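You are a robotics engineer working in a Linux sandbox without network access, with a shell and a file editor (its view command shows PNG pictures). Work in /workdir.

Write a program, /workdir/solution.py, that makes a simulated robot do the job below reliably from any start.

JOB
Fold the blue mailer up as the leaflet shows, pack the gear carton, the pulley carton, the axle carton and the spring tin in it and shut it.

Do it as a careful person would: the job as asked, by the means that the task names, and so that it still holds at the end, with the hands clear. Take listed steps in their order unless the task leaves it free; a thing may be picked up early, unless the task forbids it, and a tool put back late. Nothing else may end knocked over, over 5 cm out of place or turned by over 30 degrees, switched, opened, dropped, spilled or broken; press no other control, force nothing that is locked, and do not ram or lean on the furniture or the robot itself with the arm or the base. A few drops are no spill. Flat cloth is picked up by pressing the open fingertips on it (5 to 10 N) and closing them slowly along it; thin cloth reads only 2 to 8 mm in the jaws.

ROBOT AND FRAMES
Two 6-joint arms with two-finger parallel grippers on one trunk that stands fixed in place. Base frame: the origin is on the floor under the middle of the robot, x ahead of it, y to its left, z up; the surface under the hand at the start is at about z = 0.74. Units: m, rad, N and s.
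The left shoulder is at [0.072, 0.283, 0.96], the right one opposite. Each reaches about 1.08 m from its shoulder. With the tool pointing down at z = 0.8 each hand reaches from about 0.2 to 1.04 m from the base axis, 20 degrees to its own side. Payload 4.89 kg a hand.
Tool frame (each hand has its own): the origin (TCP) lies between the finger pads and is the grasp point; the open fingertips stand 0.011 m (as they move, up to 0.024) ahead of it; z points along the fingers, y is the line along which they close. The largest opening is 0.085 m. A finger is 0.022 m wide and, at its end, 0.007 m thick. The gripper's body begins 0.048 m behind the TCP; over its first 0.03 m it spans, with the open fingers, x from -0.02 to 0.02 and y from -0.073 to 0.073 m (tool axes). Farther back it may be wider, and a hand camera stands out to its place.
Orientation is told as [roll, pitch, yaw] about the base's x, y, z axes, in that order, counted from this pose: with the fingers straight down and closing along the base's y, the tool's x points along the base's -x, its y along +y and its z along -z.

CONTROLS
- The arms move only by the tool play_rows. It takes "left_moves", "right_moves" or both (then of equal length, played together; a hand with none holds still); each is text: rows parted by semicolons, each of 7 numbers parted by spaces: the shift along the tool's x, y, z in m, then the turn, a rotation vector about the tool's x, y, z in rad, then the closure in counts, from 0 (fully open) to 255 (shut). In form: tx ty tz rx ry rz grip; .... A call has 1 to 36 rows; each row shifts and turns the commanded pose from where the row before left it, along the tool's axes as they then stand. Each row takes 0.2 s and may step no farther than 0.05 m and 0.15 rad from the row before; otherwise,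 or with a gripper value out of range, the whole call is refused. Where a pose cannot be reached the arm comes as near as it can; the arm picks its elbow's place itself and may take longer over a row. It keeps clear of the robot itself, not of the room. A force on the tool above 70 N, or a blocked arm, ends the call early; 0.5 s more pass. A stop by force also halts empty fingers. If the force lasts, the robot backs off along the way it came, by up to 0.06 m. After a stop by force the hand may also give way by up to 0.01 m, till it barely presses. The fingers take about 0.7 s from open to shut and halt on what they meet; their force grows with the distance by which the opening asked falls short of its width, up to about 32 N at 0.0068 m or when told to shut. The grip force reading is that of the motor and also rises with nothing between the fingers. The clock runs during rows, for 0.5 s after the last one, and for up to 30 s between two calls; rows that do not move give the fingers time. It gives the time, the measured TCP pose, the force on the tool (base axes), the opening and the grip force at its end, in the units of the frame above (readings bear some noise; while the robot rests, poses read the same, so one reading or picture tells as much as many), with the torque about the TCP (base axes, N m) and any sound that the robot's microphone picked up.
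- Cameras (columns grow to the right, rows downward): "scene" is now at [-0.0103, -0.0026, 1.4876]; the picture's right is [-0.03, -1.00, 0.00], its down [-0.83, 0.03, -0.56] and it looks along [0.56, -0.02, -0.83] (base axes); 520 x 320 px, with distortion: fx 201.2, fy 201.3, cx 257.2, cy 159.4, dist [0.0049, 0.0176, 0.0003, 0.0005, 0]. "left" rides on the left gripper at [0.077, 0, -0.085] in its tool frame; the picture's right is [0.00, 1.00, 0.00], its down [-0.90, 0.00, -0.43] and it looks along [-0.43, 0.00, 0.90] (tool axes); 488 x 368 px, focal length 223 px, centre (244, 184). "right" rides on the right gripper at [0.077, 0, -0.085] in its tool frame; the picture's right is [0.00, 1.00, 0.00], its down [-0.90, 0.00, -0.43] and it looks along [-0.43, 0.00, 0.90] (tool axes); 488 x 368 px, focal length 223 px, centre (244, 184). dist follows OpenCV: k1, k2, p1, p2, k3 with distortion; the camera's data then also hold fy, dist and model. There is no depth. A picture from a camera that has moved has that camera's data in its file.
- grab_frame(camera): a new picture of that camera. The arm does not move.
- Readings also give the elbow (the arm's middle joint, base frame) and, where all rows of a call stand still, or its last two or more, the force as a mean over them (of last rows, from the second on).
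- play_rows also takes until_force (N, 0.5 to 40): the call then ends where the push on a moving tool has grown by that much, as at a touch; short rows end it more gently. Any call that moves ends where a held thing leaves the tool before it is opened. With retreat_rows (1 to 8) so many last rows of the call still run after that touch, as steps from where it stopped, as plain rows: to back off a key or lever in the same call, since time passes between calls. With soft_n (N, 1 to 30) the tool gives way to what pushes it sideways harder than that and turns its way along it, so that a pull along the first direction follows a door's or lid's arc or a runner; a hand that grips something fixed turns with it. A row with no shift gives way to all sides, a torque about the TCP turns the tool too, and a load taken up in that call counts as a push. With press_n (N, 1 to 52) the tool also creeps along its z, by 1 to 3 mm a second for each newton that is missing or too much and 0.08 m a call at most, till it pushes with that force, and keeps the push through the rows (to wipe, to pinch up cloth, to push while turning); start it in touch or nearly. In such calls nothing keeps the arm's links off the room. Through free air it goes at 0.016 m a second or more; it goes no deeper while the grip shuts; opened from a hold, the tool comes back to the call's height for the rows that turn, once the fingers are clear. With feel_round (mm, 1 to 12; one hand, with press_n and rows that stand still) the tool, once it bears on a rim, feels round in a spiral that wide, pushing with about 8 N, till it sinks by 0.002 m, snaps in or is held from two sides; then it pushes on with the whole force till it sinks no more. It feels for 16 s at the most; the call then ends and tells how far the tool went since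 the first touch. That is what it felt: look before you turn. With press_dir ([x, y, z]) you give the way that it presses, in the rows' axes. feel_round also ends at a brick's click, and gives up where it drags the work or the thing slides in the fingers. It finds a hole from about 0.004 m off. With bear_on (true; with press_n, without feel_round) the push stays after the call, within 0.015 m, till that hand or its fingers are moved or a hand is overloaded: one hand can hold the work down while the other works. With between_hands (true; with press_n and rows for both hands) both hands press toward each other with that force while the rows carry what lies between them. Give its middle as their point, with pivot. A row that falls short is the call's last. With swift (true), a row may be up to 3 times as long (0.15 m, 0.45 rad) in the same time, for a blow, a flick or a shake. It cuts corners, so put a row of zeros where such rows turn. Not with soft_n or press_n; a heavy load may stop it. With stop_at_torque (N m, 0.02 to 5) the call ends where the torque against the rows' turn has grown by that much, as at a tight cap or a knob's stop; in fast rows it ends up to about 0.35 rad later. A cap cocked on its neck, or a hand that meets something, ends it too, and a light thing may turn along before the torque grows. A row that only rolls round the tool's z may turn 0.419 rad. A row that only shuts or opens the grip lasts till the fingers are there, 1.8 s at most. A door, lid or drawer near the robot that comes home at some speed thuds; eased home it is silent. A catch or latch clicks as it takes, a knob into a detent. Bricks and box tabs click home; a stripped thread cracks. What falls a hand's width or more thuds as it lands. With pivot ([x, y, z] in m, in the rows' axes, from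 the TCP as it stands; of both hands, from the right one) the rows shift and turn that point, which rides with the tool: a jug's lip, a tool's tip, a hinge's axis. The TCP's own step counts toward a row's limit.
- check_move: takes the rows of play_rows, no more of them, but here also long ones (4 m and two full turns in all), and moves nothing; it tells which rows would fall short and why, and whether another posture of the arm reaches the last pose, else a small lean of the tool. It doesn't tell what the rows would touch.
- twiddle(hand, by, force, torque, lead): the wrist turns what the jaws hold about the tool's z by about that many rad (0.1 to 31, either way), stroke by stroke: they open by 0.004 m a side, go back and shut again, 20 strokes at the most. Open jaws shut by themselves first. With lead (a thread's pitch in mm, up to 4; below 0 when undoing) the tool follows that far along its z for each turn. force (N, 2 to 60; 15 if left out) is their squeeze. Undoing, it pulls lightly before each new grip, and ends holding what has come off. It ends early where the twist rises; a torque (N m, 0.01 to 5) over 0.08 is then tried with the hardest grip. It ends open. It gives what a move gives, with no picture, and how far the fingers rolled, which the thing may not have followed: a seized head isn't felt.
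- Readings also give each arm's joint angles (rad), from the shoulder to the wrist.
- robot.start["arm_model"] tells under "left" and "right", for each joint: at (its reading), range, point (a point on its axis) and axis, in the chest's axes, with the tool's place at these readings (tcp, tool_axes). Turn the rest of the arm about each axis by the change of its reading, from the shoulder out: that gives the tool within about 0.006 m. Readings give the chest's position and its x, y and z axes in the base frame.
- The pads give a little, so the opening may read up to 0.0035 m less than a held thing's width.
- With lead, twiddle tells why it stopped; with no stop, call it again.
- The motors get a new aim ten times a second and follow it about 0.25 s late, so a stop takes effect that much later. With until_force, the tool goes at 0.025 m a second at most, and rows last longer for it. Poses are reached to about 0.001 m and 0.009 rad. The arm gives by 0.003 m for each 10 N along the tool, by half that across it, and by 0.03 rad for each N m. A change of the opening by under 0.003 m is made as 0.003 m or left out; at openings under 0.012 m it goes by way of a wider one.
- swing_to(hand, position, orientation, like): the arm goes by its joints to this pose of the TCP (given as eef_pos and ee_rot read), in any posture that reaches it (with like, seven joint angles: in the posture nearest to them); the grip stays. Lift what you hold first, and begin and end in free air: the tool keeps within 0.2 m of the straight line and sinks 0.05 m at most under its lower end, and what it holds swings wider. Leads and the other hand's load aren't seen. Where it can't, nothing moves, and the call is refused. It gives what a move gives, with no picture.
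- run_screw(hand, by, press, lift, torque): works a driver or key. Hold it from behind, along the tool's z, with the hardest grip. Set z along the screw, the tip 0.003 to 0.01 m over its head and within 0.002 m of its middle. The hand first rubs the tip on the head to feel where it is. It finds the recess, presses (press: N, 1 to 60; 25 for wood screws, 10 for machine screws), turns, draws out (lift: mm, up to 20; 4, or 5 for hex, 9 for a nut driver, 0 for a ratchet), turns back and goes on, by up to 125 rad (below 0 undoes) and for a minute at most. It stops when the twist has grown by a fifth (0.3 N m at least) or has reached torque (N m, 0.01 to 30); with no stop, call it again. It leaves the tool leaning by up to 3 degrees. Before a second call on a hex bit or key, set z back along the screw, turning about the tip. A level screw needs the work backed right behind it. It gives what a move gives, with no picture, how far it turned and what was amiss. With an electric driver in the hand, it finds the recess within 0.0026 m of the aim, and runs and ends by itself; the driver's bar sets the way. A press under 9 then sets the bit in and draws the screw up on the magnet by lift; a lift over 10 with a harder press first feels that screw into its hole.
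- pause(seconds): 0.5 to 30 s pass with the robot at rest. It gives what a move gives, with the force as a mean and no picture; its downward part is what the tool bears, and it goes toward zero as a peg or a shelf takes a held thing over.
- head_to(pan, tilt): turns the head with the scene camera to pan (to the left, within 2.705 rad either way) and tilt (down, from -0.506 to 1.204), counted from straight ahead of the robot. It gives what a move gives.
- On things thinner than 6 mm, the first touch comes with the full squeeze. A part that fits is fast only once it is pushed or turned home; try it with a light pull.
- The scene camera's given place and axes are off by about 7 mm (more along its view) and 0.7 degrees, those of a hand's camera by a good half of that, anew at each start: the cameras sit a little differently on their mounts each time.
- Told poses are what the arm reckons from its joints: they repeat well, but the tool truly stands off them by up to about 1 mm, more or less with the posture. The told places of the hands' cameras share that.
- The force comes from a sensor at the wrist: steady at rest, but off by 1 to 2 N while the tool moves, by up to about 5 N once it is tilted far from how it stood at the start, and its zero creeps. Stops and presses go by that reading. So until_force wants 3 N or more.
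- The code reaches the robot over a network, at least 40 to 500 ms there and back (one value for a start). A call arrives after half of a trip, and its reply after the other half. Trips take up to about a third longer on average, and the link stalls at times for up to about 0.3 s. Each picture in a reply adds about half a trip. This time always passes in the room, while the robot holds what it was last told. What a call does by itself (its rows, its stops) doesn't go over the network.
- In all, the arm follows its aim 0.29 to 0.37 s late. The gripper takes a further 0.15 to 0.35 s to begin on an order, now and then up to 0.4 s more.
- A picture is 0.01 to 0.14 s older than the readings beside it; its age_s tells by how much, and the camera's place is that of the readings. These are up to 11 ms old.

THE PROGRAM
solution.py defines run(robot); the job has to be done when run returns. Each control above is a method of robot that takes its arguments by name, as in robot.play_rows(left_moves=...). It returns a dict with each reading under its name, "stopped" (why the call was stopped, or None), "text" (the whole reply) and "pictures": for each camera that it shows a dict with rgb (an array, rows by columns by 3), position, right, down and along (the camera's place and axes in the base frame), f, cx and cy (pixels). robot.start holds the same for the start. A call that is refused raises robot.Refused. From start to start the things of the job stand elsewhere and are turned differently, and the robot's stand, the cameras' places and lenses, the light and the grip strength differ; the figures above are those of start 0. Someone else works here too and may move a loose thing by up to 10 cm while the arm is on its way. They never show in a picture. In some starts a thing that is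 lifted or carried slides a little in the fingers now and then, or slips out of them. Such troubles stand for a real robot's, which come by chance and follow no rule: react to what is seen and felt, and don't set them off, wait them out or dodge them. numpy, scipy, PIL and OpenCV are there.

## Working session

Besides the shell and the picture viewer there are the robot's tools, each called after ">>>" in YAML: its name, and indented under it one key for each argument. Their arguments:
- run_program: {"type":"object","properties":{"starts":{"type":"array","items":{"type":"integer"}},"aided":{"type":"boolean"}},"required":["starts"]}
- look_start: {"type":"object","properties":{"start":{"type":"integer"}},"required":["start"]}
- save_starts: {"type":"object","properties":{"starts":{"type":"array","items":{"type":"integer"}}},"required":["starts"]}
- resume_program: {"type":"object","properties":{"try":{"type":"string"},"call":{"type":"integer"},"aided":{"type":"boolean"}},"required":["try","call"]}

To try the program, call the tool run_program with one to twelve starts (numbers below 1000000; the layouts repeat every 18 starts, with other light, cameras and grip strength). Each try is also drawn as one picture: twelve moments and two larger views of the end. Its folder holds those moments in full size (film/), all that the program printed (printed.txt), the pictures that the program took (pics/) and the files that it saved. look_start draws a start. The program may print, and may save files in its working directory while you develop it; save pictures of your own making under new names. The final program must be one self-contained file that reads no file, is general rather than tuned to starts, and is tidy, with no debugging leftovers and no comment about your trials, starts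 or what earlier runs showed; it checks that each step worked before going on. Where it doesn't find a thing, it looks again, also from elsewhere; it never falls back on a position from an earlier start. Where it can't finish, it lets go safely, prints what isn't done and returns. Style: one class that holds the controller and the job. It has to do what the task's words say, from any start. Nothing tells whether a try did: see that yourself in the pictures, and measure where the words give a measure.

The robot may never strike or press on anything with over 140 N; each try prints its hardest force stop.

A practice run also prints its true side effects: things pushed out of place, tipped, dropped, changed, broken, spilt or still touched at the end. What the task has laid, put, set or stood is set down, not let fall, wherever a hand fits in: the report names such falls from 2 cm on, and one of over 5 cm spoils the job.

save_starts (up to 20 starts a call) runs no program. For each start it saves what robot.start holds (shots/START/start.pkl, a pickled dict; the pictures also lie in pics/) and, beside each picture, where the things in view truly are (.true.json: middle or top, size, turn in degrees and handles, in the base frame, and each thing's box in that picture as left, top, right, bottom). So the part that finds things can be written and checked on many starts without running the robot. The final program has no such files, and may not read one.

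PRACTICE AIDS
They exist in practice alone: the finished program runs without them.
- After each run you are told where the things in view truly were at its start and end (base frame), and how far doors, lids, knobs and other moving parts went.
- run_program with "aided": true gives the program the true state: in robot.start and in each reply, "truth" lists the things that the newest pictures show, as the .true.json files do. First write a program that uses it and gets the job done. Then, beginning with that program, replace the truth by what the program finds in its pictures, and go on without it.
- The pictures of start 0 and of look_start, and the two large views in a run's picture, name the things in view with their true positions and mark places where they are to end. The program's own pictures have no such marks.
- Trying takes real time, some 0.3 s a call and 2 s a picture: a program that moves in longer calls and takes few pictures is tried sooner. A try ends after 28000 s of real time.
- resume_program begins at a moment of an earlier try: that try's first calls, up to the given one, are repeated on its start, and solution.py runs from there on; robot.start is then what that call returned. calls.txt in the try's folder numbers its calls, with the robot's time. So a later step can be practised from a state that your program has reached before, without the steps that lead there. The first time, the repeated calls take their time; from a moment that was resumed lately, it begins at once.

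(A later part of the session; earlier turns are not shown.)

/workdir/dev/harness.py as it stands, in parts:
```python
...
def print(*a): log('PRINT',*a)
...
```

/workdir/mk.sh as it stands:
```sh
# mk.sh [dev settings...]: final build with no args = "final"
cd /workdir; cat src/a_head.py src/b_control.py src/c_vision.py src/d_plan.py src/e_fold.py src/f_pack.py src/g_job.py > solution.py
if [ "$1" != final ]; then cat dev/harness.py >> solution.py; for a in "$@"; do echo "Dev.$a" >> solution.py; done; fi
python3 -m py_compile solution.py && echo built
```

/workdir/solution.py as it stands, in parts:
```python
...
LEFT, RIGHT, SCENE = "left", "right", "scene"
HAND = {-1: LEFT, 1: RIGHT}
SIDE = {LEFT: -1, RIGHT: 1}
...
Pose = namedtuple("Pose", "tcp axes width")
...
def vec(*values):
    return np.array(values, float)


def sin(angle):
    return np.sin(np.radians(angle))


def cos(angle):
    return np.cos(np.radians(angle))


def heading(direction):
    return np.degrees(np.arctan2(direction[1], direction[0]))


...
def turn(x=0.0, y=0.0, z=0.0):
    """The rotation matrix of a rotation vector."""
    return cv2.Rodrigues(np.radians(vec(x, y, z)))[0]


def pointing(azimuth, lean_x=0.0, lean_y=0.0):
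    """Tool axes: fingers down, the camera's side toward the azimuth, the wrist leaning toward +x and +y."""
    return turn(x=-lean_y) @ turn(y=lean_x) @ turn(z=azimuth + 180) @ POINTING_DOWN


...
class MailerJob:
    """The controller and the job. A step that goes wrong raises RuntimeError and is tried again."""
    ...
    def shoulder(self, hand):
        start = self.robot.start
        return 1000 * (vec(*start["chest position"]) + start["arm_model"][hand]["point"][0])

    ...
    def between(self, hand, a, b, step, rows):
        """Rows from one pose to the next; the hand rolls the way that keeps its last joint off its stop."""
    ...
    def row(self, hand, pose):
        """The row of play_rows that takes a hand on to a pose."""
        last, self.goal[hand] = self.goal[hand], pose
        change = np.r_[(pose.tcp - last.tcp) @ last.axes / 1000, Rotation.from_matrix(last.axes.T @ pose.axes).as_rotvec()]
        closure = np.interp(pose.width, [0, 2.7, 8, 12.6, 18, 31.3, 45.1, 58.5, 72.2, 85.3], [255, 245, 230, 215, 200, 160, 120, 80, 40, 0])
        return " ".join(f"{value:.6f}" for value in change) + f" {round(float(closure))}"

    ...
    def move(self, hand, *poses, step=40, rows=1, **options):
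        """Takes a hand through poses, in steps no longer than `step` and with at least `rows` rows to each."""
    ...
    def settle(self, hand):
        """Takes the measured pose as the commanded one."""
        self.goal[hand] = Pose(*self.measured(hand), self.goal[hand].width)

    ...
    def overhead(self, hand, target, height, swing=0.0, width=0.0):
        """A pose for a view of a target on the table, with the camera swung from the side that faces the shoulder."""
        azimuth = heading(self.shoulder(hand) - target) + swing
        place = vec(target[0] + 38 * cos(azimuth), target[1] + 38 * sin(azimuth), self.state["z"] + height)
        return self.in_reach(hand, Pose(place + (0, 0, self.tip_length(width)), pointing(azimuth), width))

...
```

```bash
cd /workdir; ls runs/041_start57 | head -60 | tr '\n' ' '; ls runs/041_start57/film; ls runs/041_start57/pics | wc -l; cat tmp/t2.py; cat tmp/lib.py; for s in 57 70; do echo "######## $s"; grep -vE "^(ITEM|HELD|CAL)" runs/041_start$s/log.txt | awk '/^PRINT Mishap in rolling the right/{c++} c>=1&&c<2' | grep -E "roll_side|TRK|feel|touch|PRINT" | cut -c1-200; done
```

```text
calls.txt ck00.pkl ck01.pkl ck02.pkl ck03.pkl ck04.pkl ck05.pkl ck06.pkl ck07.pkl ck08.pkl ck09.pkl ck10.pkl film film.png itm0033_g.pkl itm0035_g.pkl itm0048_g.pkl itm0076_g.pkl itm0078_g.pkl itm0091_g.pkl itm0327_a.pkl itm0327_g.pkl itm0327_p.pkl itm0327_s.pkl itm0368_a.pkl itm0368_g.pkl itm0368_p.pkl itm0368_s.pkl itm0409_a.pkl itm0409_g.pkl itm0409_p.pkl itm0409_s.pkl itm0449_a.pkl itm0449_g.pkl itm0449_p.pkl itm0449_s.pkl itm0489_a.pkl itm0489_g.pkl itm0489_p.pkl itm0489_s.pkl log.txt pics printed.txt solution.py survey.pkl trk0030.pkl trk0055.pkl trk0063.pkl trk0071.pkl trk0098.pkl trk0106.pkl trk0111.pkl trk0117.pkl trk0136.pkl trk0155.pkl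 trk0163.pkl trk0173.pkl trk0179.pkl trk0184.pkl trk0191.pkl 00_0s.png
01_95s.png
02_230s.png
03_416s.png
04_510s.png
05_674s.png
06_777s.png
07_838s.png
08_863s.png
09_923s.png
10_985s.png
11_1042s.png
360
exec(open('/workdir/tmp/lib.py').read())
ims=[]
for a in sys.argv[1:]:
    d,n,c=a.split(':'); R=load(glob.glob(f'runs/{d}/trk{int(n):04d}.pkl')[0]); J=Job(); J.state=R['after']
    st={**R['after'],**{k:v for k,v in R['true'].items() if k in CREASES and abs(v-R['after'][k])>5}}
    for k in c: ims.append(draw(J,R['views']['slr'.index(k)],st))
sheet(ims,2,size=(800,604))
import json,glob,pickle,time,sys,os
exec(''.join(open('/workdir/src/'+f).read() for f in sorted(os.listdir('/workdir/src')) if f[0] in 'abcdefg' and f.endswith('.py')))
np.set_printoptions(precision=2,suppress=True,linewidth=200)
class Fake:
    start=pickle.load(open('/workdir/shots/0/start.pkl','rb')); Refused=ValueError
Job=lambda: MailerJob(Fake())
def fake(J,f,w=0):
    """view from a saved picture; own gripper derived from the camera's place"""
    d=json.load(open(f[:-4]+'.json')); d['rgb']=cv2.imread(f)[...,::-1]; cam=f[:-4].split('_')[-1]; r={}
    for h in SIDE: r.update({h+'_eef_pos':[0,-2*SIDE[h],2],h+'_ee_rot':[0,0,0],h+'_gripper_width':w/1000,h+'_elbow':[-.3,-SIDE[h],1.3]})
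    if cam!='scene':
        A=np.array([d['right'],d['down'],d['along']]).T; T=np.array([[0,1,0],[-.904,0,-.428],[-.428,0,.904]]).T
        Q=A@T.T; r[cam+'_eef_pos']=np.array(d['position'])-Q@[.077,0,-.085]; r[cam+'_ee_rot']=Rotation.from_matrix(Q@POINTING_DOWN).as_euler('xyz')
    J.reply=r; return J.view_of(cam,d)
def draw(J,v,state,search=3,sc=2):
    im=cv2.resize(np.uint8(v['rgb'][...,::-1]*(0.6+0.4*v['clear'][...,None])+(1-v['clear'][...,None])*[0,40,0]),None,fx=sc,fy=sc,interpolation=cv2.INTER_CUBIC)
    ch,n,found,w=J.match_borders(v,state,search); p=J.project(v,J.border_points(state)[ch],state)
    for a,b,c in zip(p,found,w):
        ok=np.linalg.norm(a-b)<1
        cv2.circle(im,tuple(np.int32((a*sc+(sc-1)/2)*16)),20,(0,0,255) if c<.15 else (0,255,0) if ok else (0,255,255),-1,cv2.LINE_AA,4)
    return im
def survey(s):
    d=f'/workdir/runs/034_start{s}/'; fs=sorted(glob.glob(d+'pics/*.png'))[4:]; out=[]
    for f in fs:
        if 'scene' in f and out: break
        out.append(f)
    return out[:11],pickle.load(open(d+'truth.pkl','rb'))
def unslim(v):
    v=dict(v); rgb=cv2.imdecode(v.pop('png'),1).astype(np.float32); v.update(rgb=rgb,blue=MailerJob.blueness(rgb),warmth=rgb[...,0]-0.4*rgb[...,2],clear=cv2.imdecode(v['clear'],0).astype(np.float32)/255); return v
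def load(f):
    r=pickle.load(open(f,'rb')); r['views']=[unslim(v) for v in r['views']]; return r
def ck(d,i=None):
    J=Job(); c=pickle.load(open(sorted(glob.glob(d+'/ck*.pkl'))[-1] if i is None else d+'/ck%02d.pkl'%i,'rb'))
    for k in('state','table','items','table_colour'): setattr(J,k,c[k])
    return J
def shade(v): return np.uint8(v['rgb'][...,::-1]*(0.7+0.3*v['clear'][...,None])+(1-v['clear'][...,None])*[0,30,0])
def sheet(ims,nc=4,f='/workdir/tmp/a.png',size=(488,368)):
    ims=[cv2.resize(i,size,interpolation=cv2.INTER_AREA) for i in ims]
    while len(ims)%nc: ims.append(ims[0]*0)
    cv2.imwrite(f,np.vstack([np.hstack(ims[i:i+nc]) for i in range(0,len(ims),nc)]))
######## 57
PRINT Mishap in rolling the right wall: the right inner wall jams.
TRK #322 0.9s sh0.58 @ 571 -157 -57 err -0.3 0.5 0.2 front=89? back=87? lid=-3? lfe=93? lbe=88? low=90 lr=94(-2) liw=86 rfe=89 rbe=88 row=51 rr=49(-17) riw=6(+25) BAD rr,riw 
TRK #330 0.1s sh0.57 @ 571 -156 -57 err -0.1 1.8 -0.1 front=89? back=87? lid=-3? lfe=93? lbe=88? low=90? lr=92? liw=87? rfe=89 rbe=89? row=50? rr=49(-19) riw=6(+24) BAD rr,riw 
TRK #335 0.1s sh0.59 @ 571 -157 -57 err -0.3 0.5 0.2 front=90 back=87? lid=-5(+2) lfe=93? lbe=88? low=90 lr=94(-2) liw=86 rfe=89 rbe=88 row=51 rr=49(-19) riw=6(+24) BAD rr,riw 
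TRK #342 0.1s sh0.58 @ 571 -156 -57 err 0.0 0.6 0.4 front=90 back=88 lid=-5(+2) lfe=93? lbe=88? low=90 lr=94(-2) liw=86 rfe=89 rbe=89? row=51? rr=49(-19) riw=6(+24) BAD rr,riw 
#343 roll_side R 259.4 0.3 130.6 e -1.1 0.2 0.6 F -0 -0 -0 w0 o -5 -3 31 
#344 roll_side R 260.1 1.5 69.8 e -0.4 1.3 -0.2 F -0 -0 -0 w0 o -3 -2 30 
#345 roll_side R 68.7 0.8 82.1 e -0.5 0.7 -0.1 F 1 -0 0 w0 o -3 -2 29 
#346 roll_side R 87.7 0.6 83.1 e -1.3 0.5 -0.8 F -0 0 -0 w70 o -4 -2 29 
#347 roll_side R 81.8 0.9 69.2 e -0.7 0.8 -0.2 F 0 -1 2 w65 o -3 -1 29 
#348 roll_side R 83.6 1.4 61.9 e 1.4 1.3 6.7 F 6 -5 18 w63 o -1 0 29 
#349 roll_side R 82.4 1.7 43.0 e -0.4 1.5 1.6 F -1 1 9 w58 o -2 -0 27 
#350 roll_side R 82.3 1.9 39.2 e -3.5 1.7 8.1 F -0 -3 3 w50 o -3 -1 27 stopped in row 3 (right hand): the held thing left the tool; the commanded pose is now the measured one
#351 roll_side R 83.2 1.5 34.3 e -2.5 1.4 2.9 F -7 1 10 w52 o -2 -2 28 
#352 roll_side R 85.2 1.6 32.8 e -4.8 1.4 8.4 F -16 -2 25 w51 o 2 -1 29 
######## 70
PRINT Mishap in rolling the right wall: the fold did not stay.
TRK #291 0.8s sh0.55 @ 572 -150 -58 err 1.0 0.8 0.1 front=90? back=87? lfe=91? lbe=90? low=90 lr=93 liw=87 rfe=88(+4) rbe=90(+2) row=51 rr=58 riw=50(+2)  
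TRK #299 0.1s sh0.53 @ 572 -150 -58 err 1.1 1.2 -0.1 front=90? back=87? lfe=91? lbe=90? low=91? lr=92? liw=87? rfe=88(+4) rbe=91? row=52? rr=58 riw=50(+2)  
TRK #304 0.2s sh0.56 @ 572 -150 -58 err 1.1 1.0 0.1 front=90 back=87? lfe=91? lbe=90? low=90 lr=93 liw=87 rfe=88(+4) rbe=90(+2) row=51 rr=58 riw=50(+2)  
TRK #311 0.1s sh0.60 @ 572 -150 -58 err 0.3 1.4 0.4 front=90 back=88 lfe=91? lbe=90? low=90 lr=93 liw=87 rfe=88(+4) rbe=91? row=51? rr=58? riw=50(+2)  
#312 roll_side R 260.5 0.8 129.9 e 0.2 0.8 -0.1 F -0 -1 -0 w0 o -3 -3 27 
#313 roll_side R 260.2 0.6 55.3 e -0.2 0.6 0.5 F -0 -0 -1 w0 o -1 -1 26 
#314 roll_side R 69.2 0.4 82.9 e 0.1 0.4 0.6 F -0 -0 -0 w0 o -1 -0 25 
#315 roll_side R 88.1 0.4 83.6 e -0.7 0.4 -0.3 F -0 0 -1 w70 o -1 -1 26 
#316 roll_side R 81.6 0.4 69.3 e -0.8 0.4 -0.2 F -0 -1 -0 w65 o -1 -1 25 
#317 roll_side R 83.3 0.8 61.5 e 1.4 0.7 6.0 F 3 -3 12 w64 o -0 -0 24 
#318 roll_side R 83.5 0.5 45.7 e 0.7 0.6 3.1 F 4 1 6 w62 o -2 -1 24 
#319 roll_side R 85.6 0.6 34.8 e -0.1 0.6 2.3 F 3 -0 4 w58 o -2 -1 25 
#320 roll_side R 89.5 0.8 30.2 e -0.4 0.7 3.5 F -1 -1 8 w62 o -1 -1 24 
#321 roll_side R 91.7 0.8 27.8 e -1.2 0.7 3.2 F -1 -2 6 w66 o -1 -1 24 
#322 roll_side R 95.0 0.6 24.7 e -0.7 0.6 1.4 F -1 -1 5 w70 o -1 -1 23 
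#323 roll_side R 97.4 0.8 24.3 e -1.5 0.7 1.3 F -1 -1 4 w69 o -1 -1 23 
#324 roll_side R 101.1 0.6 23.3 e -0.2 0.6 0.4 F -0 0 3 w68 o -1 -0 22 
#325 roll_side R 102.1 0.4 23.1 e -1.7 0.4 0.4 F -0 -0 4 w67 o -1 -0 22 
#326 roll_side R 103.9 0.6 23.2 e -0.6 0.6 0.8 F -0 0 4 w66 o -1 -0 22 
#327 roll_side R 104.5 0.4 21.5 e -0.1 0.4 0.8 F -0 -0 4 w68 o -1 -1 22 
#328 roll_side R 103.6 0.5 109.5 e -0.9 0.5 -0.5 F -0 -0 -1 w30 o -1 -1 22 
#329 roll_side R 99.8 0.1 76.1 e -1.2 0.2 0.1 F -0 -0 -0 w0 o -1 -1 22 
#330 touch_down R 100.1 0.5 68.2 e -0.9 0.5 17.2 F 0 -0 0 w0 o -1 -1 22 
#331 roll_side R 99.9 0.6 66.7 e -1.1 0.6 9.0 F -1 -5 22 w0 o 1 0 20 
TRK #337 0.7s sh0.63 @ 572 -149 -57 err 0.3 1.8 0.6 front=90 back=89(-2) lfe=91? lbe=90? low=90(+2) lr=93 liw=87 rfe=88(+4) rbe=91? row=44? rr=58? riw=50(+2)  
```

```bash
cd /workdir; python3 - <<'E'
import cv2,glob,numpy as np
def pic(run,n,cam):
    f=sorted(glob.glob(f'runs/{run}/pics/*_{cam}.png'))
    return f
print([x[-15:] for x in pic('041_start57',0,'right')][-75:-30])
print([x[-15:] for x in pic('041_start70',0,'right')][-75:-20])
E
head -c 1500 runs/041_start57/calls.txt; grep -n -E "^ *(30[7-9]|31[0-2])\b" runs/041_start57/calls.txt | cut -c1-200
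```

```text
['s/000_right.png', 's/007_right.png', 's/021_right.png', 's/023_right.png', 's/026_right.png', 's/029_right.png', 's/038_right.png', 's/070_right.png', 's/081_right.png', 's/092_right.png', 's/123_right.png', 's/132_right.png', 's/137_right.png', 's/143_right.png', 's/164_right.png', 's/185_right.png', 's/194_right.png', 's/205_right.png', 's/211_right.png', 's/216_right.png', 's/223_right.png', 's/232_right.png', 's/240_right.png', 's/246_right.png', 's/251_right.png', 's/258_right.png', 's/267_right.png', 's/275_right.png']
['s/000_right.png', 's/007_right.png', 's/021_right.png', 's/023_right.png', 's/026_right.png', 's/029_right.png', 's/038_right.png', 's/046_right.png', 's/052_right.png', 's/059_right.png', 's/084_right.png', 's/107_right.png', 's/117_right.png', 's/128_right.png', 's/134_right.png', 's/139_right.png', 's/146_right.png', 's/156_right.png', 's/165_right.png', 's/171_right.png', 's/198_right.png', 's/205_right.png', 's/215_right.png', 's/224_right.png', 's/260_right.png', 's/266_right.png', 's/271_right.png', 's/278_right.png', 's/316_right.png', 's/325_right.png', 's/330_right.png', 's/333_right.png', 's/338_right.png', 's/345_right.png', 's/373_right.png', 's/382_right.png', 's/387_right.png', 's/390_right.png', 's/395_right.png', 's/402_right.png']
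1 1.8 s head_to
2 5.6 s play_rows
3 8.6 s play_rows
4 8.7 s grab_frame
5 8.9 s grab_frame
6 9.1 s grab_frame
7 12.3 s play_rows
8 12.4 s grab_frame
9 15.6 s play_rows
10 15.8 s grab_frame
11 18.1 s play_rows
12 18.2 s grab_frame
13 23.6 s play_rows
14 23.8 s grab_frame
15 27.0 s play_rows
16 30.2 s play_rows
17 30.3 s grab_frame
18 33.5 s play_rows
19 33.6 s grab_frame
20 35.7 s play_rows
21 35.8 s grab_frame
22 41.2 s play_rows
23 41.4 s grab_frame
24 44.8 s play_rows
25 50.0 s play_rows
26 52.5 s play_rows
27 57.0 s play_rows
28 61.8 s grab_frame
29 61.9 s grab_frame
30 62.1 s grab_frame
31 71.5 s play_rows
32 71.6 s grab_frame
33 71.8 s grab_frame
34 73.4 s play_rows
35 73.5 s grab_frame
36 75.1 s play_rows
37 77.7 s play_rows
38 80.3 s play_rows
39 81.5 s play_rows
40 82.5 s play_rows
41 83.5 s play_rows
42 84.6 s play_rows
43 86.9 s play_rows
44 87.9 s play_rows
45 88.0 s grab_frame
46 90.0 s play_rows
47 91.4 s play_rows
48 91.5 s grab_frame
49 95.4 s play_rows
50 105.9 s play_rows
51 110.7 s play_rows
52 117.8 s play_rows
53 118.0 s grab_frame
54 118.2 s grab_frame
55 118.4 s grab_frame
56 127.8 s play_rows
57 131.1 s play_rows
58 136.2 s play_rows
59 140.5 s play_rows
60 147.7 s play_rows
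61 147.8 s grab_frame
62 148.0 s grab_frame
63 148.2 s grab_frame
64 156.1 s play_rows
65 159.4 s play_rows
66 164.4 s play_rows
67 169.2 s play_rows
68 176.0 s play_rows
69 176.1 s grab_frame
70 176.3 s grab_frame
71 176.5 s grab_frame
72 185.8 s play_rows
73 189.2 s play_rows
74 19307:307 666.0 s play_rows
308:308 674.0 s play_rows
309:309 675.9 s play_rows
310:310 678.5 s play_rows
311:311 681.1 s play_rows
312:312 684.1 s play_rows
```

```bash
cd /workdir; python3 tmp/t2.py 041_start57:298:rl 041_start57:322:rl 041_start70:246:r 041_start70:282:r
```

```text
(no output)
```

View /workdir/tmp/a.png

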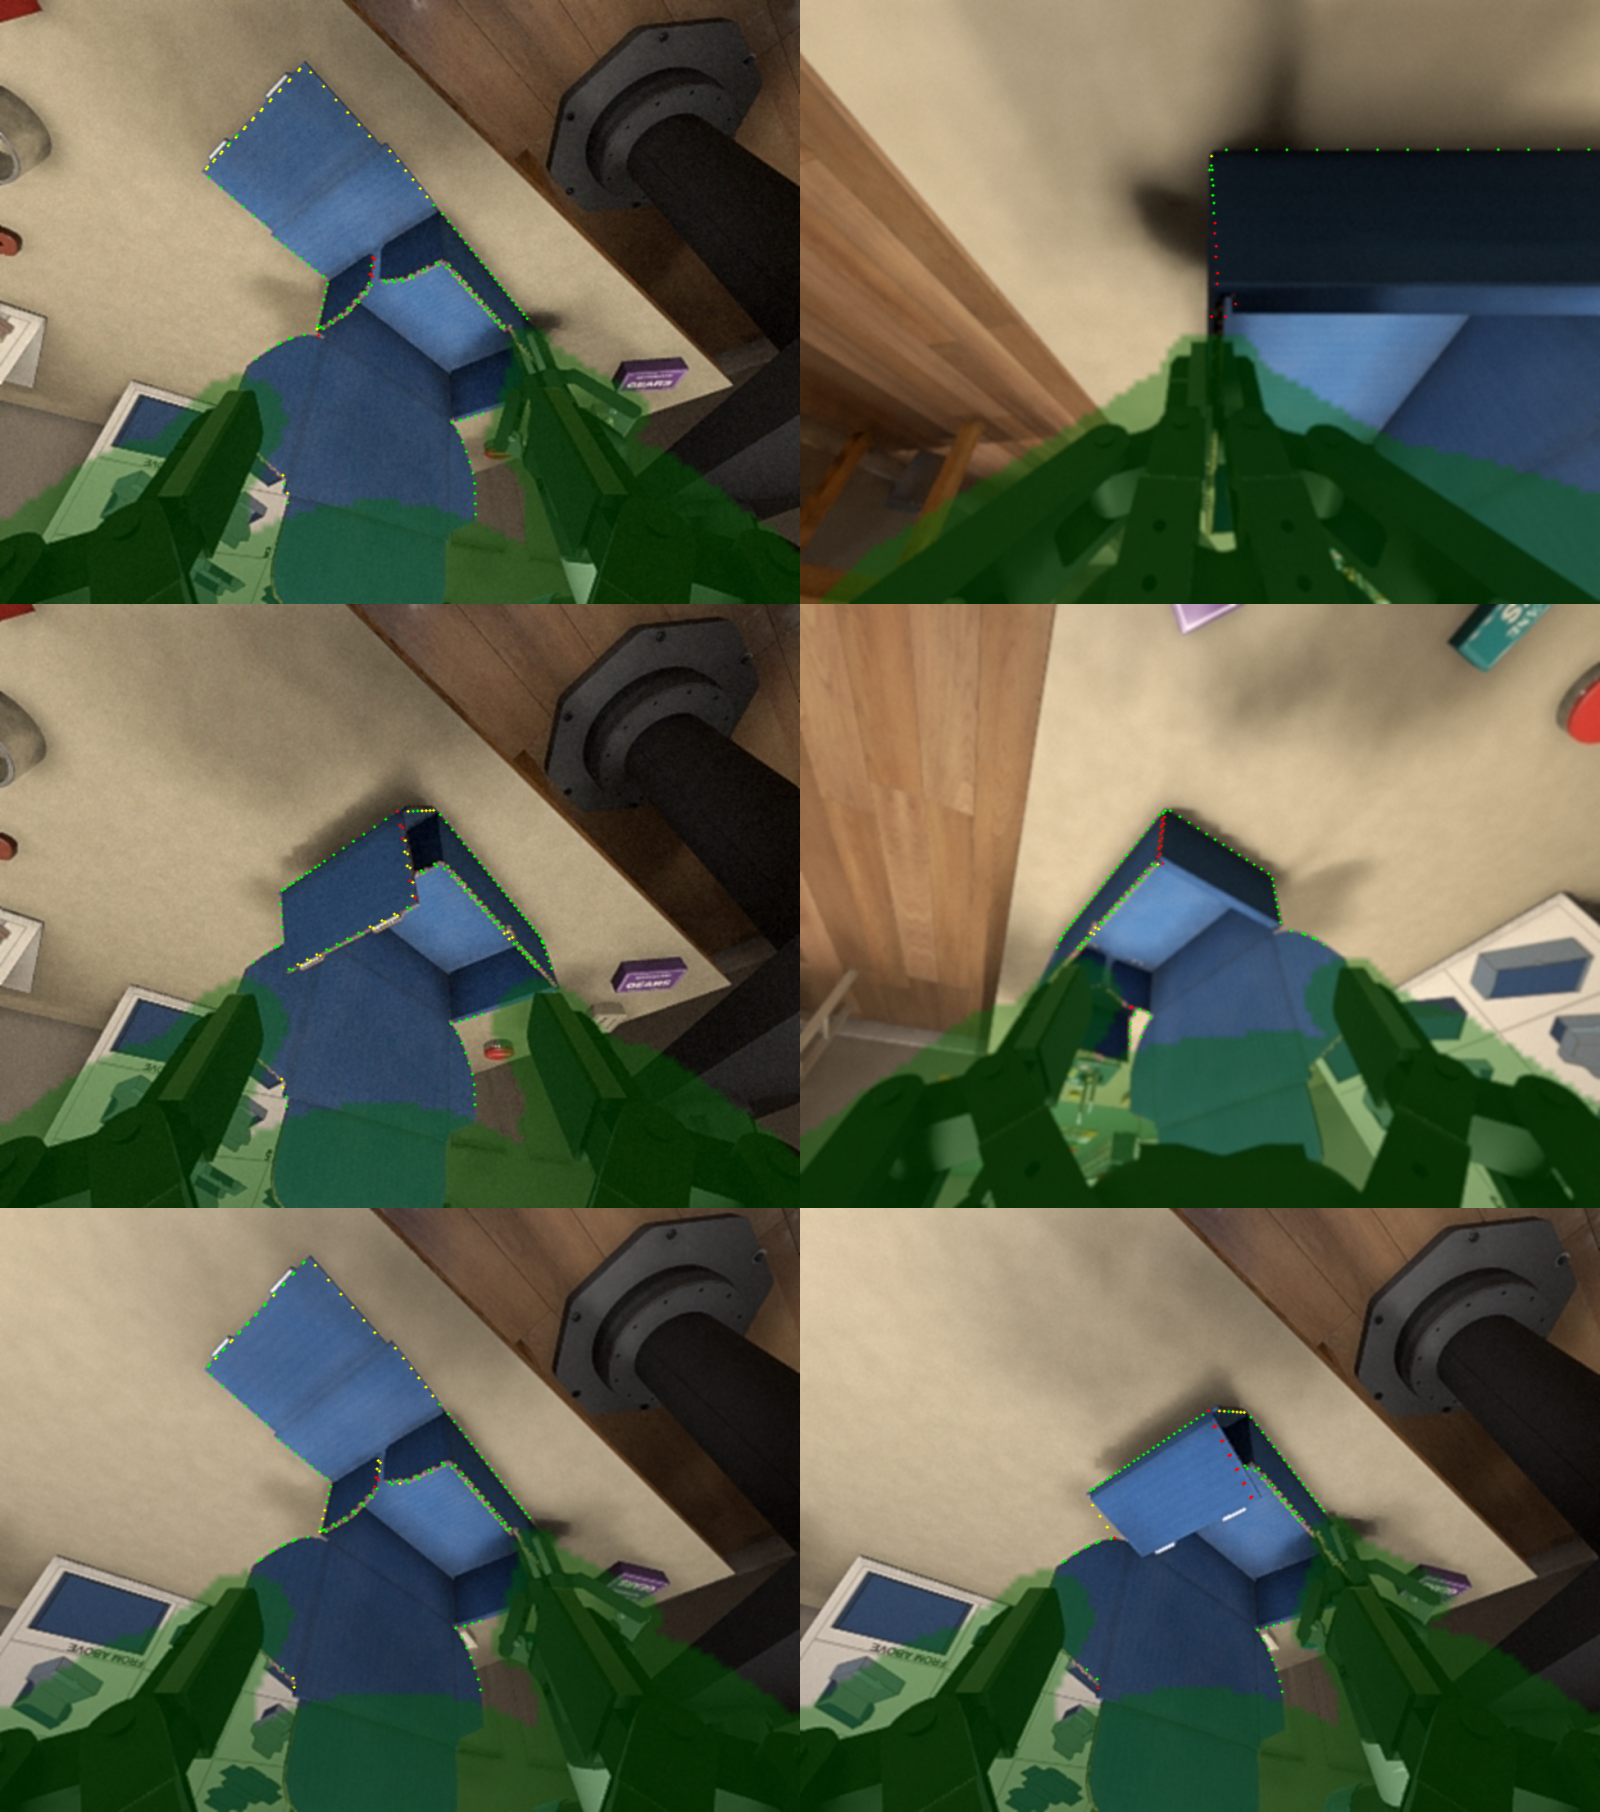

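```bash
cd /workdir; for s in 56 58 62 63 69 71; do echo "## $s"; awk '/^=== 1[12]/{print $2,$5} /^=== again/{if(w)print "again"} /^WING/{w=1; printf "%s ", $2"/"$3} /fold_wing/{f=$0} /^TRK/{if(w)print ""; w=0}' runs/041_start$s/log.txt; done; awk '/^=== 11/{p=1} /^=== 12/{p=0} p' runs/041_start58/log.txt | grep -E "fold_wing|WING|TRK|PRINT|bear" | cut -c1-150 | head -48
```

```text
## 56
11 right
-1/-3 91/7 112/4 126/0 133/-1 140/-2 146/-3 92/-2 
12 left
0/-2 96/8 114/6 125/2 134/0 141/-1 147/-2 93/-2 
## 58
11 right
-0/-4 62/10 75/4 85/1 87/0 90/0 96/-1 97/-1 72/10 
57/2 96/2 106/1 119/2 131/2 141/3 148/2 93/-0 
12 left
0/-0 98/9 112/4 123/2 132/0 140/0 148/-0 94/-2 
## 62
11 right
-1/-5 66/7 78/2 88/-1 89/-1 93/-2 95/-2 97/-2 72/9 
57/2 98/3 108/2 120/2 133/3 142/2 150/3 95/-2 
12 left
0/-1 99/8 115/6 125/2 133/-0 141/-1 148/-1 94/-2 
## 63
11 right
-1/-3 91/7 111/5 122/1 131/-1 138/-3 146/-3 91/-2 
12 left
0/-2 96/8 112/4 124/1 132/-1 142/-2 147/-2 93/-2 
## 69
11 right
-1/-3 90/7 107/3 123/-0 141/-0 134/-1 140/-2 148/-3 94/-2 
12 left
0/-2 97/8 115/6 125/3 133/0 140/-2 147/-1 92/-1 
## 71
11 right
-0/-1 91/8 112/5 127/1 133/-1 141/-2 147/-3 92/-2 
12 left
0/-2 97/10 114/5 128/1 134/-0 141/-2 148/-2 93/-2 
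#323 fold_wing R 224.9 50.1 219.9 e -0.1 0.2 -0.1 F -1 -3 -0 w60 o -0 -1 29 
#324 fold_wing R 131.6 120.8 130.3 e -0.2 0.1 -0.1 F 1 -3 -0 w60 o -1 -1 29 
WING -0 -4 89
#327 fold_wing R 98.4 50.8 136.5 e 1.7 0.4 0.6 F 6 -2 0 w62 o -1 -1 29 
WING 62 10 91
#330 fold_wing R 88.6 48.6 136.9 e 1.1 0.2 0.9 F 6 -2 -1 w52 o -1 -1 28 
WING 75 4 91
#333 fold_wing R 80.7 50.2 136.7 e 1.9 -0.3 0.7 F 6 -3 -1 w47 o -1 0 26 
WING 85 1 -99
#336 fold_wing R 74.4 52.5 136.7 e 2.5 -0.6 1.0 F 5 -3 -0 w40 o -5 2 29 stopped in row 6 (right hand): the held thing left the tool; the commanded pos
WING 87 0 -99
#339 fold_wing R 73.1 53.1 135.8 e 1.1 0.0 -0.0 F 6 -2 -0 w41 o -5 1 29 
WING 90 0 -99
#342 fold_wing R 68.3 56.0 135.9 e 1.8 0.6 0.4 F 9 -2 -0 w34 o -4 -0 29 
WING 96 -1 -99
#345 fold_wing R 65.6 59.0 136.1 e 2.9 0.8 0.6 F 11 -1 0 w34 o -4 2 26 
WING 97 -1 -99
#348 fold_wing R 63.3 61.0 135.7 e 3.1 0.2 0.3 F 12 -1 0 w34 o -7 2 29 
#350 fold_wing R 99.0 57.6 134.9 e -1.0 -0.0 -0.2 F 1 -1 0 w62 o -7 -3 29 
WING 72 10 91
#353 fold_wing R 224.0 20.3 220.0 e -1.0 0.4 0.1 F -0 -2 -1 w62 o -4 -2 28 
TRK #357 0.7s sh0.55 @ 441 -133 -81 err 0.8 -0.6 0.3 front=90 back=91(+2) lfe=90? lbe=92? low=90 lr=94(-2) liw=86 rfe=92? rbe=90? row=90? rr=93(-16) r
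PRINT Mishap in folding the right wing: the fold did not stay.
TRK #366 0.9s sh0.59 @ 440 -133 -81 err 1.3 -0.6 -0.1 front=90 back=93? lfe=90? lbe=92? low=90 lr=94(-2) liw=86 rfe=92? rbe=90? row=90 rr=93(-16) riw=
TRK #374 0.1s sh0.65 @ 440 -133 -81 err 0.9 -0.7 -0.4 front=90? back=92? lfe=90? lbe=92? low=90? lr=92? liw=87? rfe=92? rbe=90? row=90 rr=93(-16) riw=
TRK #379 0.1s sh0.59 @ 440 -132 -81 err 0.9 -0.4 -0.1 front=90 back=93? lfe=90? lbe=92? low=90 lr=94(-2) liw=86 rfe=92? rbe=90? row=90 rr=93(-16) riw=
#383 bear_down L -44.3 -60.5 35.9 e 0.5 1.0 -2.1 F -1 -3 30 w3 o -0 -2 -1 
TRK #386 0.1s sh0.56 @ 442 -133 -81 err 0.9 -1.1 -0.2 front=90 back=91(+3) lfe=90? lbe=92? low=90 lr=94(-2) liw=86 rfe=92? rbe=90? row=90? rr=93(-16) 
#387 fold_wing R 225.2 49.9 220.5 e 0.2 -0.1 0.5 F -1 -2 -1 w60 o -4 -2 30 
#388 fold_wing R 134.5 63.3 135.9 e -0.1 -0.4 0.9 F 1 -2 -0 w63 o 0 -3 30 
WING 57 2 91
#391 fold_wing R 96.7 35.8 134.2 e 0.5 0.5 0.9 F 2 -2 -1 w60 o -2 -3 31 
WING 96 2 91
#394 fold_wing R 87.6 34.1 133.5 e 0.4 0.8 0.3 F 2 -2 -1 w50 o -1 -3 30 
WING 106 1 -99
#397 fold_wing R 79.0 35.6 133.8 e 0.7 0.2 0.4 F 2 -3 -1 w43 o -2 -2 29 
WING 119 2 -99
#400 fold_wing R 71.8 38.2 133.3 e 0.1 0.2 -0.2 F 1 -2 -0 w37 o -1 -2 29 
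WING 131 2 -99
#403 fold_wing R 67.1 41.1 133.7 e 0.9 0.7 0.2 F 3 -2 -1 w30 o -1 -2 29 
WING 141 3 -99
#406 fold_wing R 62.9 43.3 134.0 e 0.7 0.3 0.2 F 2 -3 -1 w26 o -2 -2 30 
WING 148 2 -99
#409 fold_wing R 60.3 46.1 134.3 e 0.8 0.5 0.6 F 2 -2 -0 w22 o -1 -1 28 
#411 fold_wing R 100.1 42.4 133.9 e 0.2 -0.0 0.2 F 0 -3 -0 w62 o -2 -0 30 
WING 93 -0 -99
#414 fold_wing R 225.6 20.3 219.9 e 0.6 0.3 -0.1 F -0 -2 -1 w62 o -2 0 29 
TRK #418 0.9s sh0.56 @ 443 -134 -81 err 1.1 -0.9 -0.3 front=90 back=90(+2) lfe=90? lbe=90(+3) low=90 lr=93 liw=86 rfe=92? rbe=90? row=90? rr=93(-16) r
```

View /workdir/runs/041_start59/film.png

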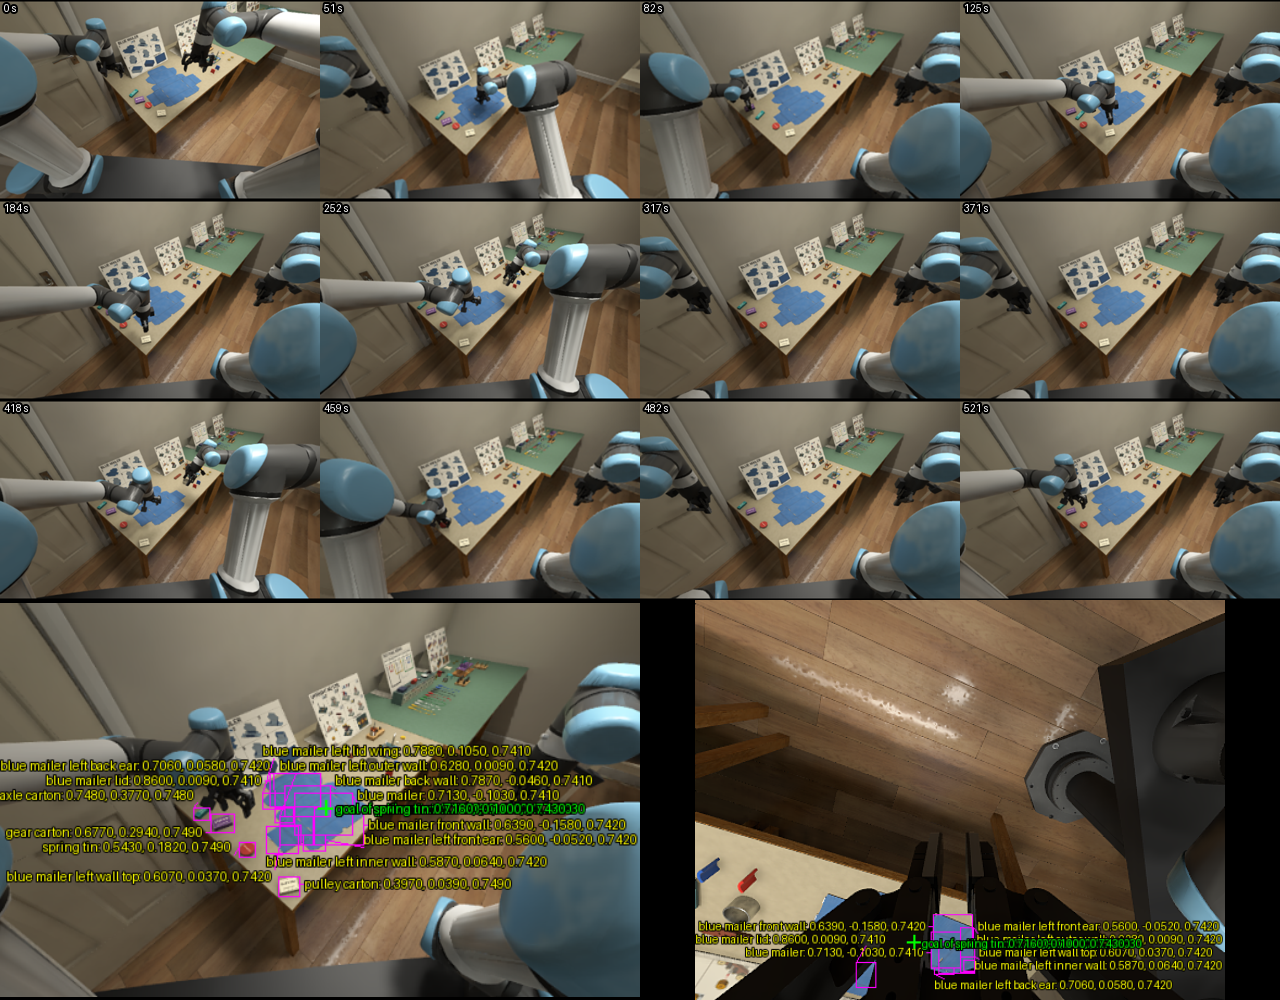

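```bash
cd /workdir; cat tmp/mk.sh; cat tmp/mock.py | head -90; ls tmp | tr '\n' ' '
```

```text
cd /workdir; sh mk.sh final; (python3 tmp/mock.py ${1:-18 19 20 21 22 23} > tmp/m1.txt 2>&1 &  python3 tmp/mock.py ${2:-24 25 26 27 28 29} > tmp/m2.txt 2>&1; wait); cat tmp/m1.txt tmp/m2.txt | sed -E 's/\[set_jaws[^]]*\]//g; s/\[[a-z_0-9:]* [lr] wrists (1[6-9].|200)\]//g' | grep -E '\[|slide|aside|start|Error|line|Giving|Not' | cut -c1-300
"""kinematic dry run: python3 tmp/mock.py [v] starts"""
exec(open('/workdir/tmp/i6.py').read().split('def sets')[0])
import traceback
from scipy.spatial import cKDTree
G={}; exec(open('/workdir/dev/geo.py').read(),G)
HULL={w:G['hull'](w) for w in range(0,90,5)}
cv2.setNumThreads(1)
class Robot:
    class Refused(Exception): pass
    def __init__(s):
        s.start=pickle.load(open('/workdir/shots/0/start.pkl','rb')); s.r={k:v for k,v in s.start.items() if k not in('pictures',)}; s.t=0; s.calls=0
    def play_rows(s,left_moves=None,right_moves=None,**o):
        assert not(left_moves and right_moves) or left_moves.count(';')==right_moves.count(';')
        h=LEFT if left_moves else RIGHT; rows=np.array([r.split() for r in (left_moves or right_moves).split(';')],float)
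        assert 1<=len(rows)<=36 and np.linalg.norm(rows[:,:3],axis=1).max()<=.05 and np.linalg.norm(rows[:,3:6],axis=1).max()<=.15,rows
        s.t+=.2*len(rows)+.9; s.calls+=1
        return dict(stopped=None,text='',time=s.t)
    def pause(s,seconds): s.t+=seconds; return dict(stopped=None,text='',time=s.t)
    def head_to(s,pan,tilt): return dict(stopped=None,text='')
class Mock(MailerJob):
    def __init__(s,n,verbose):
        super().__init__(Robot()); s.n=n; s.v=verbose; s.at=dict(s.goal); s.out={}; s.ev=[]
        t=pickle.load(open('/workdir/tmp/leaf.pkl','rb'))[n%18]; s.leaf=vec(1000*t['centre'][0],1000*t['centre'][1],740),turn(z=t['yaw'])
    def measured(s,h): return (s.at[h].tcp,s.at[h].axes) if hasattr(s,'at') else super().measured(h)
    def opening(s,h): return 40 if traceback.extract_stack()[-2].name in('carry',) else s.at[h].width+10 if traceback.extract_stack()[-2].name=='pick' else s.at[h].width if hasattr(s,'at') else super().opening(h)
    def pts(s,p):
        H=HULL[int(round(p.width/5))*5]; return p.tcp+(H[:,:3]+(0,0,s.tip_length(p.width)))@p.axes.T,H[:,3]
    def flag(s,k,v):
        if v<s.out.get(k,(999,))[0]: s.out[k]=(v,)
    def play(s,paths,**o):
        for h,path in paths.items(): s.check(h,path)
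        r=super().play(paths,**o); s.at.update({h:p[-1] for h,p in paths.items()}); return r
    def check(s,h,path):
        fr=[f.name+':%d'%f.lineno for f in traceback.extract_stack()[:-1] if f.name not in('move','play','check','shift','<lambda>','touch_down')][-1]
        other=cKDTree(s.pts(s.at[HAND[-SIDE[h]]])[0]); op=s.at[HAND[-SIDE[h]]]; F=list(zip(PANELS,[x[0] for x in s.slabs],*s.panel_frames(s.state)))
        for p in path:
            lw=s.leeway(h,p.tcp,p.axes)
            if lw<3: s.flag((fr,h[0],'leeway'),lw)
            W,part=s.pts(p); d=other.query(W,distance_upper_bound=40)[0].min()
            if d<15: s.flag((fr,h[0],'hands'),d)
            d=np.linalg.norm(p.tcp-242*p.axes[:,2]-op.tcp+242*op.axes[:,2])
            if d<200: s.flag((fr,h[0],'wrists'),d)
            if s.table:
                L=(W-s.leaf[0])@s.leaf[1]; d=np.max([abs(L[:,0])-210,abs(L[:,1])-96.5,L[:,2]-265,(-96.5+.505*L[:,2]-L[:,1])*.893],axis=0).min()
                if d<25: s.flag((fr,h[0],'leaflet'),d)
                m=W[:,2]<s.state['z']+70
                if m.any() and s.map_value(s.table['taken'],W[m]).any(): s.flag((fr,h[0],'taken'),0)
                m=W[:,2]<s.state['z']+20
                for nm,pl in s.items.items():
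                    if m.any() and not any(k in fr for k in('pick','carry','release','push_item')):
                        d=s.outside_item(nm,pl,W[m])[0].min()
                        if d<3: s.flag((fr,h[0],nm[:4]),d)
                if s.v and not any(k in fr for k in s.CONTACT):
                    for nm,sl,A,t in F:
                        d=(((W-t)@A)@sl[:,:3].T+sl[:,3]).max(1); i=d.argmin()
                        if d[i]<6: s.flag((fr,h[0],nm,G['PART'][int(part[i])]),d[i])
    CONTACT=('bear_down','feel_edge','lift_back','raise_front','press_back','straighten','fold_ear','roll_side','fold_wing','crease_tuck','shut_lid','land','rise')
    def touch_down(s,h,depth=25,force=4):
        fr=traceback.extract_stack()[-2].name; z0=s.tip(h)[2]
        z=max({'land':-.4,'hold_panel':8,'survey':2.6,'hold_rim':66,'pick':-9,'carry':7,'push_item':-9,'roll_side':67,'shut_lid':68}[fr],z0-depth)
        s.shift(h,(0,0,z-z0),step=3); return z
    def feel_edge(s,h,d,f,first=5): s.shift(h,d*(first+2))
    def force(s,h): return vec(0,0,s.holds.get(h,0))
    def look(s,*c): s.robot.t+=.4*len(c); return []
    def fit(s,views,state,*a): return Fit(state,1,0)
    def search_mailer(s,*a): s.m=pickle.load(open(f'/workdir/tmp/map{s.n}.pkl','rb')); return {k:s.m[0][k] for k in('x','y','yaw')},.9
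    def calibrate(s,*a): s.state.update(s.m[0])
    def map_table(s,v): s.table=s.m[1]
    def find_items(s,v): s.items=s.m[2]
    def see_item(s,*a): return True
    def drag_flat(s,w):
        super().drag_flat(w); s.ev.append('at'+str([np.round(s.to_mailer(s.goal[h].tcp)[:2],-1) for h in SIDE]).replace('array','').replace('[','').replace(']','').replace(' ','').replace('.',''))
    def slide(s,w): s.ev.append('slide%d(%d,%d,%d)'%(len(w)-1,*w[-1])); super().slide(w)
    def set_aside(s,n,r): a=s.items[n]; super().set_aside(n,r); s.ev.append('aside-%s%d'%(n[0],np.linalg.norm((s.items[n]-a)[:2])))
    def steps(s):
        def w(what,m):
            def f(*a):
                s.out={}; s.ev=[]
                try: m(*a)
                finally:
                    if s.out or s.ev: print('  ',what,*s.ev,*['[%s %.0f]'%(' '.join(k),v[0]) for k,v in s.out.items()],flush=True)
            return f
        return [(what,w(what,m),*a) for what,m,*a in super().steps()]
if __name__=='__main__':
    a=sys.argv[1:]; v=a[0]=='v'
    for n in a[v:]:
        J=Mock(int(n),v); print('start',n); J.run(); print('   time %.0f calls %d'%(J.robot.t,J.robot.calls))
a.png around.py b.png cal18.pkl cal19.pkl cal20.pkl cal21.pkl cal22.pkl cal23.pkl cal24.pkl cal25.pkl cal26.pkl cal27.pkl cal28.pkl cal29.pkl cm.py col.py ed.py g1.py g2.py g3.py g4.py geo.py hyp_038_start38.pkl hyp_038_start40.pkl hyp_040_start54.pkl hyp_040_start67.pkl i1.py i2.py i3.py i4.py i5.py i6.py i7.py i8.py iset.py leaf.pkl lib.py m1.py m1.txt m2.txt map18.pkl map19.pkl map20.pkl map21.pkl map22.pkl map23.pkl map24.pkl map25.pkl map26.pkl map27.pkl map28.pkl map29.pkl map30.pkl map31.pkl map32.pkl map33.pkl mk.sh mock.py o1.txt o2.txt p1.py p2.py ps.txt q1.py r1.py rect.py scenes0.png scenes1.png src_036 src_040 src_041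 t1.py t2.py t3.py t4.py t5.py t6.py t7.py top.py v1.py v2.py v3.py v5.py v6.py 
```

```bash
cd /workdir; cat > dev/probe.py <<'E'

import pickle
def run(robot):
    J=MailerJob(robot); rng=np.random.default_rng(int(abs(robot.start['left_eef_pos'][0])*1e4)); out=[]
    J.state.update(x=500,y=-100)
    for hand in (RIGHT,LEFT):
        side=SIDE[hand]; other=HAND[-side]
        J.move(other,J.overhead(other,vec(420,520*side,0),300,-80*side))
        J.move(hand,J.overhead(hand,vec(520,-300*side,0),300,0))
        J.settle(hand); home=J.goal[hand]
        for k in range(1100):
            a=vec(rng.uniform(480,560),-side*rng.uniform(100,420),0); b=vec(rng.uniform(60,200),-side*rng.uniform(-150,560),0)
            if k%6==0: b=J.shoulder(hand)*(1,1,0)+950*turn(z=side*rng.uniform(-5,55))[:,0]
            lean=rng.uniform(0,35) if k%5 else rng.uniform(35,64); d=rng.uniform(0,360)
            az=heading(J.shoulder(hand)-a)+rng.uniform(-125,125)
            axes=pointing(az,lean*cos(d),lean*sin(d)); z=765+rng.uniform(0,300)+60*(lean>35)
            W=np.linspace(a,b,33); tcps=W+242*axes[:,2]*(1,1,0); tcps[:,2]=z
            P=[Pose(t,axes,0) for t in tcps]
            lead=J.between(hand,home,P[0],1000,1); lead=[lead[i] for i in sorted({len(lead)//3,2*len(lead)//3,len(lead)-1})]
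            J.goal[hand]=home; rows=';'.join(J.row(hand,p) for p in lead+P[1:]); J.goal[hand]=home
            try: t=robot.check_move(**{hand+'_moves':rows})['text']
            except robot.Refused as e: t='REFUSED '+str(e)
            out.append((hand,len(lead),tcps,axes,t))
            if k<3: print(t[:600])
            if k%100==99: pickle.dump(out,open('probe.pkl','wb'))
        J.goal[hand]=home
E
cat src/[a-g]_*.py dev/probe.py > solution.py; python3 -m py_compile solution.py
```

```text
(no output)
```

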